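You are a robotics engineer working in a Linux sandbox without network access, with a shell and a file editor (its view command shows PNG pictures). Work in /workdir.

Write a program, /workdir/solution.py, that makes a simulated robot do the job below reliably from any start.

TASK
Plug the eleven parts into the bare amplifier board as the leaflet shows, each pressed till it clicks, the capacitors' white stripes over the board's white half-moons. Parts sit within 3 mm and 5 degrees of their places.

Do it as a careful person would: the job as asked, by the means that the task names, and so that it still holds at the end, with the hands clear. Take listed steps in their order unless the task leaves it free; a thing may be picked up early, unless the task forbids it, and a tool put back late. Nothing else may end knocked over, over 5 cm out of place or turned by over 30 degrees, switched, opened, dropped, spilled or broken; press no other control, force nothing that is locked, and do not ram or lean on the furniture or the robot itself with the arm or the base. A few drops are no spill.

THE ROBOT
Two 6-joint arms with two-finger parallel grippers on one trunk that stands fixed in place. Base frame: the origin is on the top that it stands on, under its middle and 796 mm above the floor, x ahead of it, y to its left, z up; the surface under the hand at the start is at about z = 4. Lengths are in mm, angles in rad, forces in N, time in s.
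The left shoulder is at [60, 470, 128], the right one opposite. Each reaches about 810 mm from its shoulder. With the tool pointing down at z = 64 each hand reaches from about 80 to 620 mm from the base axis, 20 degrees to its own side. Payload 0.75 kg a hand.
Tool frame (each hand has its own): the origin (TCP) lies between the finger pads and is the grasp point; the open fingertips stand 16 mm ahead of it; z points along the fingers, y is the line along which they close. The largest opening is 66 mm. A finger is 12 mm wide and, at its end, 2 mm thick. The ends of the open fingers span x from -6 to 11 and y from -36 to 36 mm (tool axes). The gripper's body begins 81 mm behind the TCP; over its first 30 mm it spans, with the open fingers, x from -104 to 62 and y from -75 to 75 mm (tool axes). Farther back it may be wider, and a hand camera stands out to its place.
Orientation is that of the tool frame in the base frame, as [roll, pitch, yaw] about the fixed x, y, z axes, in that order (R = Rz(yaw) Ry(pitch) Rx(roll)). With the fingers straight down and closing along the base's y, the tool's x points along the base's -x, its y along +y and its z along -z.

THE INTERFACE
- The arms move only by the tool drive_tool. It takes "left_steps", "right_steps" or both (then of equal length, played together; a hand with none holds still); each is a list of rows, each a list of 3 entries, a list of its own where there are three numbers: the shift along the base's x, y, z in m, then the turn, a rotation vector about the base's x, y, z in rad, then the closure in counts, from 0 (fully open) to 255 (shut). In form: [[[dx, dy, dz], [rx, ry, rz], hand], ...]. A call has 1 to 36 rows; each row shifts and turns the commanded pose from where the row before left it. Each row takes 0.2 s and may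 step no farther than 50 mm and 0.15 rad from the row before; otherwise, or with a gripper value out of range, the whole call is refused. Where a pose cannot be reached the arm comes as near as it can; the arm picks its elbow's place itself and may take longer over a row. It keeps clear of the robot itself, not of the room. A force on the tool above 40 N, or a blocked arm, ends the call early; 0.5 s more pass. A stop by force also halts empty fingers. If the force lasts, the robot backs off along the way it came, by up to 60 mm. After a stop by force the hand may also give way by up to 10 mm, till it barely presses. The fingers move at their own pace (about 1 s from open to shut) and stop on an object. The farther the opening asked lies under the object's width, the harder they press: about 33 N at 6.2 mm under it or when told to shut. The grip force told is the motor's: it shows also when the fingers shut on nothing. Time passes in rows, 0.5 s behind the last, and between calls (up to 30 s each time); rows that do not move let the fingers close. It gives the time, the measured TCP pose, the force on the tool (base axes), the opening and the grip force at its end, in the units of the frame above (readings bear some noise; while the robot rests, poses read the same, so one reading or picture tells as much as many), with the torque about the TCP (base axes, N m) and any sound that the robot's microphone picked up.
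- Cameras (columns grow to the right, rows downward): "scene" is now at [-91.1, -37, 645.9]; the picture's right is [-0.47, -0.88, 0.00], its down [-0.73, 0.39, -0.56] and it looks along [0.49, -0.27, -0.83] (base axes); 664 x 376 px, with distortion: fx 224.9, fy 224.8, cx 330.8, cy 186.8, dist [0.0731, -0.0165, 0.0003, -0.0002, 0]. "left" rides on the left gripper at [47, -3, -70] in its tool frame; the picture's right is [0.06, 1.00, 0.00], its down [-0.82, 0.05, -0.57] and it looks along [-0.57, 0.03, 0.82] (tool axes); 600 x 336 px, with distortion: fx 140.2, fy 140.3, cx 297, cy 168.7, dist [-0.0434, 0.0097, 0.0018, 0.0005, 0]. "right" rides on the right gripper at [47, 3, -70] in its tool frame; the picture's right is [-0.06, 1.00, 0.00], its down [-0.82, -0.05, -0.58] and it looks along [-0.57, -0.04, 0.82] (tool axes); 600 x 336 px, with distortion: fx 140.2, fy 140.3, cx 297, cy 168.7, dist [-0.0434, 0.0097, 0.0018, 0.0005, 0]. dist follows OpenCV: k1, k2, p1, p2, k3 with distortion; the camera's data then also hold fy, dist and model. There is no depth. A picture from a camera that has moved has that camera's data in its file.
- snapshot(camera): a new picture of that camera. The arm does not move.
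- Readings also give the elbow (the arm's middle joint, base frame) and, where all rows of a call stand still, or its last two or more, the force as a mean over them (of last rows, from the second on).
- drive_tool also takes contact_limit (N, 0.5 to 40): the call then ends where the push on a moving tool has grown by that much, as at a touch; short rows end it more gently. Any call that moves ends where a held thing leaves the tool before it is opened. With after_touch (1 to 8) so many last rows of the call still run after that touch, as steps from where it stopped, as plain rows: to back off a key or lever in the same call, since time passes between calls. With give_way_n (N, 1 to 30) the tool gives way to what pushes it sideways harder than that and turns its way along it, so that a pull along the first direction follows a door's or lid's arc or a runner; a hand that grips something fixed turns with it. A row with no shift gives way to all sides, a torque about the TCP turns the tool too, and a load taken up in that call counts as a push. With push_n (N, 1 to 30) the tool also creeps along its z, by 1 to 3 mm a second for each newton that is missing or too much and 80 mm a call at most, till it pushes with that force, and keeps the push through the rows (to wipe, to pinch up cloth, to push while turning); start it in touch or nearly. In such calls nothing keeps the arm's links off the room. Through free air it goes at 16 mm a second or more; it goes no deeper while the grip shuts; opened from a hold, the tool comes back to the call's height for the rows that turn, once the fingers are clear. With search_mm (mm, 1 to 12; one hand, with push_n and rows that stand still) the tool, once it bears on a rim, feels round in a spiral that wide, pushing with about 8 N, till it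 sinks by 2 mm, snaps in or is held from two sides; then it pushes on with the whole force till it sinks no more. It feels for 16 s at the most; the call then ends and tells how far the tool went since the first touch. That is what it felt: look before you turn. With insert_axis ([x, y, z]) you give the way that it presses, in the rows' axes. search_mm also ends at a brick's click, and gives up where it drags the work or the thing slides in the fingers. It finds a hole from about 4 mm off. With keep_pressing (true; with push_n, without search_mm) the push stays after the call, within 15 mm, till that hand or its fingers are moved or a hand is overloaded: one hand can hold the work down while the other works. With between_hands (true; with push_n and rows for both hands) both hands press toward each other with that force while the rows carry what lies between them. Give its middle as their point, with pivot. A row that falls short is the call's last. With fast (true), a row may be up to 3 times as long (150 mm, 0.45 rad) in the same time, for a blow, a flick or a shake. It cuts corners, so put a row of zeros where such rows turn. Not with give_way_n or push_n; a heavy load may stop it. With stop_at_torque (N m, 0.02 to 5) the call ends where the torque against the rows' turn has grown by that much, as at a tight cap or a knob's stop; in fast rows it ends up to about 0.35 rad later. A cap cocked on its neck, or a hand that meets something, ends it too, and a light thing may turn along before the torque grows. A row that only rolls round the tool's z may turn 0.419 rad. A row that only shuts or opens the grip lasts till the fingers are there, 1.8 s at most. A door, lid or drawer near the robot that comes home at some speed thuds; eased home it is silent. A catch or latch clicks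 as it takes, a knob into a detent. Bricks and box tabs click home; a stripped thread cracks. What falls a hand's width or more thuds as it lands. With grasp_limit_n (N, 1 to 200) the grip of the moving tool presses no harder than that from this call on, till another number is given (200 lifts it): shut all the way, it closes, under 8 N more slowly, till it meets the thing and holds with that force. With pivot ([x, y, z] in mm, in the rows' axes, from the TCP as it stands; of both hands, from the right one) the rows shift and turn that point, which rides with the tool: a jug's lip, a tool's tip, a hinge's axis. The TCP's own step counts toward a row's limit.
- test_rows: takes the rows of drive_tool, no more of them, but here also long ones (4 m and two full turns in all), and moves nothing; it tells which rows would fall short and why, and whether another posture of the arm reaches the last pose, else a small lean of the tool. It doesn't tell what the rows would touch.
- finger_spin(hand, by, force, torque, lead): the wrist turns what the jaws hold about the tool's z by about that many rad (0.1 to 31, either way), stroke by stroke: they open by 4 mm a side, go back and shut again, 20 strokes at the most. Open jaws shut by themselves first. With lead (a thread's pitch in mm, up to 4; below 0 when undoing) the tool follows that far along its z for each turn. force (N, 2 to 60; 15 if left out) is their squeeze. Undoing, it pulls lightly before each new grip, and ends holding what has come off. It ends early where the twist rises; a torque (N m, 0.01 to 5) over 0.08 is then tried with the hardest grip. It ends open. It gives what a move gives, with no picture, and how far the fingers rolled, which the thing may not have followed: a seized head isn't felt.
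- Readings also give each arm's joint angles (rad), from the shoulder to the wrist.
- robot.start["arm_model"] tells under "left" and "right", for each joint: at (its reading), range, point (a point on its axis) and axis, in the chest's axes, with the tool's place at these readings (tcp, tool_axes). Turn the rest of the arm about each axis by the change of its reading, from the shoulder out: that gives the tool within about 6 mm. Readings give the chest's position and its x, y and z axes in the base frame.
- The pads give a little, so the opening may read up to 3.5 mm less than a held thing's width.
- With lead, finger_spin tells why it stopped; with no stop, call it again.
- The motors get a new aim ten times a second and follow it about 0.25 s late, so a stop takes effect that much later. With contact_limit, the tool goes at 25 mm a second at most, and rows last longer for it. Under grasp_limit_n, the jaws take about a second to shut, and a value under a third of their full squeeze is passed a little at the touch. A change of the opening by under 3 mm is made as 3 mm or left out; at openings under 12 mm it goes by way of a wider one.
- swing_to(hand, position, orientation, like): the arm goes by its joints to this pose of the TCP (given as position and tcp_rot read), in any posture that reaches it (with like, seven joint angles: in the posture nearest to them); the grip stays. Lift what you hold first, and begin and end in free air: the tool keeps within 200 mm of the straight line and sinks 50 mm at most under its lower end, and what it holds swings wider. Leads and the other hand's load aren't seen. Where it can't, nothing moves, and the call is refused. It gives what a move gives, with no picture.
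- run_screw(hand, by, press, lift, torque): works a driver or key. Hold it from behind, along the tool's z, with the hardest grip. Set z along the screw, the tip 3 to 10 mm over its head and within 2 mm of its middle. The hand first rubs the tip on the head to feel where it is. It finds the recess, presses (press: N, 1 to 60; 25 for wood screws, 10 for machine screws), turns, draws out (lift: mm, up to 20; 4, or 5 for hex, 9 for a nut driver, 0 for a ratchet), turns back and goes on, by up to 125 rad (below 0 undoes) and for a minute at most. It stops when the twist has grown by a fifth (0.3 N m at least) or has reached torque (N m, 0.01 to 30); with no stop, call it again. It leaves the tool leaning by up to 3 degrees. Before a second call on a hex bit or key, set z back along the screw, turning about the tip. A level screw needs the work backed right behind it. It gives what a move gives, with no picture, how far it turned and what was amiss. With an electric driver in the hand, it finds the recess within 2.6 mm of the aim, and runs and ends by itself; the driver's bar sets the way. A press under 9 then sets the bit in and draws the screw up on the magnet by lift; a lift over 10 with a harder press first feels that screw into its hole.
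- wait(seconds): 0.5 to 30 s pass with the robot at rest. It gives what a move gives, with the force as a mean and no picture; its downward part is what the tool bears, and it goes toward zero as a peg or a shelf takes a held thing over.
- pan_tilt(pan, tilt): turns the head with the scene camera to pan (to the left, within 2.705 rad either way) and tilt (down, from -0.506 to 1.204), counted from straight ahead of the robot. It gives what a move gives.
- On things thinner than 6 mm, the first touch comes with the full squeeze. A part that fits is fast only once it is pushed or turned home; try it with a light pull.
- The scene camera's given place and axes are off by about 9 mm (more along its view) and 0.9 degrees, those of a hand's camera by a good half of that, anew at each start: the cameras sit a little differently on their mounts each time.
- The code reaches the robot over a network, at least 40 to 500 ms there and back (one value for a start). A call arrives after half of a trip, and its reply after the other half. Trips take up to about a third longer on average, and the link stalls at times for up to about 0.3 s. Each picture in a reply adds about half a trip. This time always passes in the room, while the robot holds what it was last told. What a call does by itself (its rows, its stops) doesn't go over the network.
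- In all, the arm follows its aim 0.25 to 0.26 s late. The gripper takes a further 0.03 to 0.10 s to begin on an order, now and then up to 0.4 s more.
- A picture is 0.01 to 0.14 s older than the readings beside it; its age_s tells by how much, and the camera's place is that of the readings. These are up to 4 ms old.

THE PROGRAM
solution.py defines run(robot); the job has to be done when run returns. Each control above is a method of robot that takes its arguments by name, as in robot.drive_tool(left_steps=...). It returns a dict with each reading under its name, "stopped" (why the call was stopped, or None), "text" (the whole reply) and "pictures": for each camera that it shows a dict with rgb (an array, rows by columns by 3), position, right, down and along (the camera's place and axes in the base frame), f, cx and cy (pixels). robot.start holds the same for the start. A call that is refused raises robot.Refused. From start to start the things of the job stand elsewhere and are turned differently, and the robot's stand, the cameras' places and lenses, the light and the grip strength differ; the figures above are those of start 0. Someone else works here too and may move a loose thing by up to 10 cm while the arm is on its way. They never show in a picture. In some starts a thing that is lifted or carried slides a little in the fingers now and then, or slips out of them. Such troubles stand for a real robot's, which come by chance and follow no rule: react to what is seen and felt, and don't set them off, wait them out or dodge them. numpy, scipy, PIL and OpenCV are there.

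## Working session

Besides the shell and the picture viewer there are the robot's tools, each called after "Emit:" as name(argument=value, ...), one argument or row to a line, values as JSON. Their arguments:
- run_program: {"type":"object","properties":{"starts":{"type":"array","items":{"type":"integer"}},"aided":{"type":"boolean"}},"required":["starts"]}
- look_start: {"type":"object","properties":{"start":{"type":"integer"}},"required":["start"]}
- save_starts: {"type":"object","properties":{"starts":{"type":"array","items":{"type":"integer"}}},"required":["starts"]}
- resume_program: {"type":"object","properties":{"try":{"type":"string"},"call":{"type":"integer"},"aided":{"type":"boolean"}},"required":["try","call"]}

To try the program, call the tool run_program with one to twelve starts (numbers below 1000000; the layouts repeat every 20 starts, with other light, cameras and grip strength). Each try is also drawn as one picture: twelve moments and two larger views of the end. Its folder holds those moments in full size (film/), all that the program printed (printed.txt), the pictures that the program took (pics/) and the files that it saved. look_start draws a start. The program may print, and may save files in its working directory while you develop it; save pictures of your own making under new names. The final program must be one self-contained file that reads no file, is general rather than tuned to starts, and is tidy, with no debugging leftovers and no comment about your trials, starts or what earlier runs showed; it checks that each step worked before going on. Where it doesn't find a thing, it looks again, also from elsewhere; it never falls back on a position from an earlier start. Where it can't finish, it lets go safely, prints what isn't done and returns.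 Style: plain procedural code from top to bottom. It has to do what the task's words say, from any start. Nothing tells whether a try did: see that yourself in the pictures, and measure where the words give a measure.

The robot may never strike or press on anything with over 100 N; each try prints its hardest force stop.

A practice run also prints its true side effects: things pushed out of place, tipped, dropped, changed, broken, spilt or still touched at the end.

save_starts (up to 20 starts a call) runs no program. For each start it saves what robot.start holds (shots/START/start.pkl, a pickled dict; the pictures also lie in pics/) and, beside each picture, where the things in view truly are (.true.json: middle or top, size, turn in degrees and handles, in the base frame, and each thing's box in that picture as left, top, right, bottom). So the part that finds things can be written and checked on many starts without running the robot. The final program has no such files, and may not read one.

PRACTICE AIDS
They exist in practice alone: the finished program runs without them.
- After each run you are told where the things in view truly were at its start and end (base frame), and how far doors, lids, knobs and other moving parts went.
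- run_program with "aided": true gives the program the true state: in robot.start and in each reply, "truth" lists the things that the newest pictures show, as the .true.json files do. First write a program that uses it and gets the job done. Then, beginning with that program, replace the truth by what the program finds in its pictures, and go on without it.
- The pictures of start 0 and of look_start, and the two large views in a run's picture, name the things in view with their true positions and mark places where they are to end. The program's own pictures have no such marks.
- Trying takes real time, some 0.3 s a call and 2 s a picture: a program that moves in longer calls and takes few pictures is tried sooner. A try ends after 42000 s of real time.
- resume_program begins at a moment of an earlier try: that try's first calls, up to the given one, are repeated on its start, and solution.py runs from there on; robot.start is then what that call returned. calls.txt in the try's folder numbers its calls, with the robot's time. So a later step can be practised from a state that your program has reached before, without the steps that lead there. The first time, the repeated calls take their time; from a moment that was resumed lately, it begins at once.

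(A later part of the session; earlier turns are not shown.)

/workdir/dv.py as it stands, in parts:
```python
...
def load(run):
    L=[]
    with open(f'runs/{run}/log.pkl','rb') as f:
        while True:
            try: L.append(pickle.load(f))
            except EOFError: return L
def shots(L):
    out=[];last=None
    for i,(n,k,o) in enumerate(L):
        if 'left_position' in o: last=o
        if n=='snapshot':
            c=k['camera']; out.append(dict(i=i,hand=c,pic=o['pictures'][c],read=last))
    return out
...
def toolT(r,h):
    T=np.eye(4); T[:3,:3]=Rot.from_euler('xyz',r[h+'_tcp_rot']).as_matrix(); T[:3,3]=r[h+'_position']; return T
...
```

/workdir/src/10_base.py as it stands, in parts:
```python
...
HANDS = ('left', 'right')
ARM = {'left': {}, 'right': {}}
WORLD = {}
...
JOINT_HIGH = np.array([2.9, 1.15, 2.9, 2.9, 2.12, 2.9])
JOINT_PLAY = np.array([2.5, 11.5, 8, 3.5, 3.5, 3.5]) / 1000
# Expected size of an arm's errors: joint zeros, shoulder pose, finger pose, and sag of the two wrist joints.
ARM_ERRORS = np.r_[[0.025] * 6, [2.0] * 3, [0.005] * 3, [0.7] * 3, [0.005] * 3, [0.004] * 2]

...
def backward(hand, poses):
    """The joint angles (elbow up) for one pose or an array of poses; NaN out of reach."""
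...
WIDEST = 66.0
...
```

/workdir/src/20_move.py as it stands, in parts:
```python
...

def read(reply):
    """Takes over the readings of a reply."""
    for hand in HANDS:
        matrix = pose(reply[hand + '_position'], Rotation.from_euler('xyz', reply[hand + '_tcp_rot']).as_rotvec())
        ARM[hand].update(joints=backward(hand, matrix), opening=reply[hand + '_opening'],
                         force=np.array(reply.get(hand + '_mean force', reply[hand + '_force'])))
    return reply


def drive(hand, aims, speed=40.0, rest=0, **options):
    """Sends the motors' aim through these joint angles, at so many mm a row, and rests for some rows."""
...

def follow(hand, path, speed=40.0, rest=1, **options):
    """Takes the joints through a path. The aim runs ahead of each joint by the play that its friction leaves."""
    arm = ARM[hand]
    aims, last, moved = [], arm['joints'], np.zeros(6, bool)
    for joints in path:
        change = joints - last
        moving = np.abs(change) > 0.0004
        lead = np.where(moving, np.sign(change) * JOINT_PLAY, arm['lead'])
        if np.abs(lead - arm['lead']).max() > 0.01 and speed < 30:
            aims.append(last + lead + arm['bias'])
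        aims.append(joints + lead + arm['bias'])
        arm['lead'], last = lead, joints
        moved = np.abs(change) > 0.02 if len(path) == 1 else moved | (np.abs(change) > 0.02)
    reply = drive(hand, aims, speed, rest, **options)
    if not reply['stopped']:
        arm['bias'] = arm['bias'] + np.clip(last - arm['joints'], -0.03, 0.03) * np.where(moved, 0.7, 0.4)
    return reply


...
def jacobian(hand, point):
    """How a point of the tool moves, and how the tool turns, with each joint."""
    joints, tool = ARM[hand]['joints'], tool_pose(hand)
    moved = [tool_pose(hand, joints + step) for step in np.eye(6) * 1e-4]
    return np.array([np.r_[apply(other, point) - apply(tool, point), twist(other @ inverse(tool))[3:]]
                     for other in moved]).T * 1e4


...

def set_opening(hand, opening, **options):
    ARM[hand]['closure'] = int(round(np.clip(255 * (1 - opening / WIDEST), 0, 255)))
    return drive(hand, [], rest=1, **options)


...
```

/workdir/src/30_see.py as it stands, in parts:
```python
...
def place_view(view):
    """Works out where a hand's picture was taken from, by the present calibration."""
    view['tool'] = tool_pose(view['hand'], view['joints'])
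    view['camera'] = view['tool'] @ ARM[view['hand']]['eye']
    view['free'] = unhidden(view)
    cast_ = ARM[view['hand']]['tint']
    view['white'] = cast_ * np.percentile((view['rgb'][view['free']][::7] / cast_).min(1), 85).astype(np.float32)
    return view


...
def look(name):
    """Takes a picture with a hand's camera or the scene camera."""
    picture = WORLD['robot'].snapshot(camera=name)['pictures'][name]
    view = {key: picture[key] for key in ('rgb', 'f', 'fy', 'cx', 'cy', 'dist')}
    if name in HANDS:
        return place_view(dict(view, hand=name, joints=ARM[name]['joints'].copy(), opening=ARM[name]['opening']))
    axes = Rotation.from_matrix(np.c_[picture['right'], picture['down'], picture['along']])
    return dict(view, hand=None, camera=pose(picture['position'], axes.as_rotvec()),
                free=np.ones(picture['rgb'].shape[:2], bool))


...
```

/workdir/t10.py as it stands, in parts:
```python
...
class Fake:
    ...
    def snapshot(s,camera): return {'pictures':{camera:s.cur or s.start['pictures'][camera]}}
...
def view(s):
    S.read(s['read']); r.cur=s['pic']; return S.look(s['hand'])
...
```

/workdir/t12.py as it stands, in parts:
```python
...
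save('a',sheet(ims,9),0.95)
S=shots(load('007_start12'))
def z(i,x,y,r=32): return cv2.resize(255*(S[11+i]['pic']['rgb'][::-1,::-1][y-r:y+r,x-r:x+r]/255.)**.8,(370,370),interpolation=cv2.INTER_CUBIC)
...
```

```bash
cd /workdir && cut -c1-330 runs/008_start24/printed.txt | tail -16; grep -n "stopped" runs/007_start12/printed.txt | cut -c150-700; python - <<'E'
from dv import *
L=load('007_start12')
for i,(n,k,o) in enumerate(L):
    if 'push_n' in k or o.get('heard'): print(i,{a:b for a,b in k.items() if 'steps' not in a},repr(o.get('heard')),o['stopped'],o['right_position'],[x for x in o if not x.startswith(('left','right','chest','head'))])
print(L[-1][2]['text'])
print([ (n,list(o)) for n,k,o in L if n=='snapshot'][0])
E
```

```text
 [210.5, -349.9, 227.7] [-3.131, -0.009, -3.14]
11
right 8 [ 350.88 -102.     24.89    0.      0.      0.01] [0.52 0.08 0.04 0.23 0.65 1.67] [  0.3  -17.12  -4.33   3.05  -4.38  -0.59]
[[-0.91, 0.89, 0.47], [0.19, -0.15, -0.32]] -> [-0.3   0.03 -0.33 -0.25  0.32  0.33]
[[0.28, -0.72, -0.01], [0.8, 0.02, -0.01], [0.48, 0.67, 0.1], [0.86, 0.17, -0.01], [-0.96, -1.01, -0.01]] -> [-1.09 -0.69  1.2  -0.59  0.16  0.01]
[[0.96, -0.14, 0.1], [-0.74, 1.31, -0.19], [1.43, -1.09, 0.15], [0.43, 0.41, -0.05], [-0.43, 0.51, 0.18]] -> [-1.27 -0.18  0.66  0.25  0.4  -0.27]
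[[0.65, 1.35, -0.04], [0.95, 0.86, 0.12], [-0.42, -0.04, 0.38], [-0.35, -0.3, 0.44], [-0.41, 0.68, -0.56]] -> [-0.69  0.3   0.84  0.4   1.07 -0.52]
[[0.46, 0.36, -0.14], [-0.63, -0.2, -0.14], [2.19, 0.25, 0.37], [-0.29, 0.83, -0.54], [0.33, 0.09, 0.15]] -> [ 0.82  0.66  0.57  0.3  -0.35 -0.26]
[[1.42, 0.28, 0.18], [1.04, 0.02, -0.11], [0.99, -0.02, -0.17], [-0.81, -0.04, -0.28], [0.76, 0.48, 0.18]] -> [-0.53  1.3   1.06  0.15 -0.47 -0.06]
bias [  2.49 -20.09  -1.59   0.37   1.43  -0.84]
stopped in row 2 (right hand): the force on the tool changed by as much as was asked; the commanded pose now lies on the row's line, as far along as the tool got
bias [ 2.17 -5.99 -2.57  0.37  6.75  0.02]
bias [ 2.69 -1.48 -4.32  0.05  6.3  -0.8 ]
bias [ 2.86  0.13 -5.35  0.33  9.52 -0.44]
bias [ 1.91 -0.24 -5.68  2.45  9.59 -2.11]
left 14 [ 356.14 -105.71   24.71    0.      0.     -0.  ] [-1.33  0.23 -0.04  2.95 -1.16  0.53] [  0.2  -21.2  -13.15   4.63   2.67 -11.53]
he commanded pose is now the measured one ['the right tool went since the first touch: [-2.7, -0.7, -4.8]', 'stopped in row 10 (right hand): it sank and bears again, or is held from two sides; the commanded pose is now the measured one']
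s; the commanded pose is now the measured one ['the right tool went since the first touch: [-0.1, -0.5, -1.1]', 'heard: snap', 'stopped in row 10 (right hand): it sank and bears again, or is held from two sides; the commanded pose is now the measured one']
40 N (the readings are from after the stop); the commanded pose is now the measured one ['stops so far: 1, the hardest at 40 N', 'stopped in row 1 (right hand): the force on the tool passed its limit at 40 N (the readings are from after the stop); the commanded pose is now the measured one']
93 {'push_n': 8, 'insert_axis': [0, 0, -1]} None None [327.1, -82.4, 51.1] ['stopped', 'text', 'clock', 'pictures']
94 {'push_n': 20, 'insert_axis': [0, 0, -1]} None None [327.4, -81.9, 51.1] ['stopped', 'text', 'clock', 'pictures']
95 {'push_n': 30, 'insert_axis': [0, 0, -1]} None None [328.7, -80.1, 50.4] ['stopped', 'text', 'clock', 'pictures']
127 {'push_n': 8, 'insert_axis': [0, 0, -1], 'search_mm': 4} None stopped in row 10 (right hand): it sank and bears again, or is held from two sides; the commanded pose is now the measured one [362.7, -48.6, 49.7] ['stopped', 'text', 'clock', 'the right tool went since the first touch', 'stopped in row 10 (right hand)', 'pictures']
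128 {'push_n': 20, 'insert_axis': [0, 0, -1], 'search_mm': 4} 'snap' stopped in row 10 (right hand): it sank and bears again, or is held from two sides; the commanded pose is now the measured one [362.8, -48.0, 48.3] ['stopped', 'text', 'clock', 'the right tool went since the first touch', 'heard', 'stopped in row 10 (right hand)', 'pictures']
129 {'push_n': 30, 'insert_axis': [0, 0, -1], 'search_mm': 4} None None [360.5, -50.2, 47.4] ['stopped', 'text', 'clock', 'the right tool went since the first touch', 'pictures']
133 {} 'pop' None [353.1, -33.6, 97.7] ['stopped', 'text', 'clock', 'heard', 'pictures']
161 {'push_n': 8, 'insert_axis': [0, 0, -1]} None None [389.3, -174.6, 51.6] ['stopped', 'text', 'clock', 'pictures']
162 {'push_n': 20, 'insert_axis': [0, 0, -1]} None None [389.4, -174.4, 51.3] ['stopped', 'text', 'clock', 'pictures']
163 {'push_n': 30, 'insert_axis': [0, 0, -1]} None None [389.5, -171.5, 44.2] ['stopped', 'text', 'clock', 'pictures']
clock: 256.2
left_position: [206.8, 354.1, 235.7]
left_tcp_rot: [-3.126, 0.011, 3.138]
left_force: [0.4, 0.3, 0.2]
left_mean force: [0.18, -0.07, 0.05]
left_moment: [-0.02, -0.02, -0.03]
left_opening: 66.0
left_finger_force: 0.0
left_joint angles: [0.661, -0.583, 0.0, 2.073, 0.007, 1.634, 0.658]
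left_elbow: [-31.0, 541.0, 411.0]
right_position: [213.0, -358.4, 237.9]
right_tcp_rot: [-3.082, 0.017, 3.115]
right_force: [1.5, 1.3, 1.4]
right_mean force: [2.59, 1.25, 1.86]
right_moment: [0.09, -0.08, 0.01]
right_opening: 30.2
right_finger_force: 0.1
right_joint angles: [0.689, -0.545, 0.0, 2.044, -0.056, 1.67, 0.71]
right_elbow: [-20.9, -537.2, 414.9]
right joints allow a turn about the tool's z of: [2.269, -3.665]
chest position: [-0.1, 0.1, 127.9]
chest axes: [[1.0, 0.0, 0.0], [0.0, 1.0, 0.0], [0.0, 0.0, 1.0]]
head pan, tilt: [-0.202, 0.948]
stops so far: 1, the hardest at 40 N
('snapshot', ['stopped', 'text', 'taken', 'pictures'])
```

```bash
cd /workdir && python - <<'E'
import re
def sub(f,a,b,n=1):
    s=open(f).read(); assert a in s,(f,a); open(f,'w').write(s.replace(a,b) if n==0 else s.replace(a,b,n))
sub('src/20_move.py','''def read(reply):
    """Takes over the readings of a reply."""
    for hand in HANDS:
''','''def listen(reply):
    WORLD['heard'] += [sound for sound in ('snap', 'pop') if sound in str(reply.get('heard'))]
    return reply


def read(reply):
    """Takes over the readings of a reply."""
    for hand in HANDS:
''')
sub('src/20_move.py','''        ARM[hand].update(joints=backward(hand, matrix), opening=reply[hand + '_opening'],
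                         force=np.array(reply.get(hand + '_mean force', reply[hand + '_force'])))
    return reply
''','''        ARM[hand].update(joints=backward(hand, matrix), opening=reply[hand + '_opening'])
    return listen(reply)


def swing(hand, goal):
    """Moves by the joints to a pose as the motors read it, which also leaves their aim known."""
    aim = backward(hand, goal)
    read(WORLD['robot'].swing_to(hand=hand, position=goal[:3, 3].tolist(), like=joint_readings(hand, aim),
                                 orientation=Rotation.from_matrix(goal[:3, :3]).as_euler('xyz').tolist()))
    ARM[hand].update(aim=aim, lead=np.zeros(6))
''')
sub('src/20_move.py','''def follow(hand, path, speed=40.0, rest=1, **options):
    """Takes the joints through a path. The aim runs ahead of each joint by the play that its friction leaves."""''','''def follow(hand, path, speed=40.0, rest=1, free=True):
    """Takes the joints through a path. The aim runs ahead of each joint by the play that its friction leaves.

    In free air, what the joints miss by is learned as their bias.
    """''')
sub('src/20_move.py','''    reply = drive(hand, aims, speed, rest, **options)
    if not reply['stopped']:''','''    reply = drive(hand, aims, speed, rest)
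    if free and not reply['stopped']:''')
sub('src/20_move.py','''def set_opening(hand, opening, **options):
    ARM[hand]['closure'] = int(round(np.clip(255 * (1 - opening / WIDEST), 0, 255)))
    return drive(hand, [], rest=1, **options)
''','''def bear(hand, point, force):
    """Has a point of the tool push straight down with a force; with none, the joints go slack where they are."""
    arm = ARM[hand]
    wind = -force * jacobian(hand, point)[2] / JOINT_STIFFNESS
    arm['lead'] = np.clip(wind, -JOINT_PLAY, JOINT_PLAY)
    return drive(hand, [arm['joints'] + arm['bias'] + wind + arm['lead']], 6, rest=1)


def set_opening(hand, opening):
    ARM[hand]['closure'] = int(round(np.clip(255 * (1 - opening / WIDEST), 0, 255)))
    return drive(hand, [], rest=1)
''')
sub('src/10_base.py','''JOINT_PLAY = np.array([2.5, 11.5, 8, 3.5, 3.5, 3.5]) / 1000
''','''JOINT_PLAY = np.array([2.5, 11.5, 8, 3.5, 3.5, 3.5]) / 1000
JOINT_STIFFNESS = np.array([200, 270, 227, 200, 200, 200]) * 1000  # N mm a rad
''')
sub('src/30_see.py','''    cast_ = ARM[view['hand']]['tint']
    view['white'] = cast_ * np.percentile((view['rgb'][view['free']][::7] / cast_).min(1), 85).astype(np.float32)''','''    hue = ARM[view['hand']]['tint']
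    view['white'] = hue * np.percentile((view['rgb'][view['free']][::7] / hue).min(1), 85).astype(np.float32)''')
sub('src/30_see.py',"picture = WORLD['robot'].snapshot(camera=name)['pictures'][name]","picture = listen(WORLD['robot'].snapshot(camera=name))['pictures'][name]")
E
python - <<'E'
import sys; sys.path.insert(0,'/workdir')
import os; os.chdir('/workdir')
from dv import *
import solution as S
L=load('008_start24')
for n,k,o in L[0:200:25]:
    if 'left_joint angles' in o:
        for h in S.HANDS: print(h,np.array(o[h+'_joint angles']),S.backward(h,toolT(o,h)))
E
```

```text
left [0.94 0.51 0.   0.77 0.   1.88 0.94] [-0.94  0.51  0.77  0.    1.88 -0.94]
right [ 0.65 -0.07  0.    1.33 -0.    1.89  0.65] [ 0.65 -0.07  1.33 -0.    1.89  0.65]
left [ 0.68 -0.55  0.    2.08  0.    1.62  0.67] [-0.68 -0.55  2.08  0.    1.62 -0.67]
right [ 0.92  0.05  0.    2.    0.08  0.65 -1.78] [ 0.92  0.05  1.99  0.08  0.65 -1.78]
left [ 0.67 -0.55  0.    2.08  0.    1.62  0.67] [-0.67 -0.55  2.08  0.    1.62 -0.67]
right [ 0.82  0.05  0.    1.99  0.5   0.75 -1.09] [ 0.82  0.05  1.99  0.51  0.75 -1.09]
left [ 0.67 -0.55  0.    2.08  0.    1.62  0.67] [-0.67 -0.55  2.08  0.    1.62 -0.67]
right [ 0.67 -0.1   0.    1.94 -0.    1.26  0.64] [ 0.67 -0.1   1.94 -0.    1.26  0.64]
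left [ 0.64 -0.57  0.    2.07  0.05  1.64  0.68] [-0.64 -0.57  2.07 -0.05  1.64 -0.68]
right [ 0.66 -0.57  0.    2.07  0.    1.62  0.64] [ 0.66 -0.57  2.07  0.    1.61  0.64]
```

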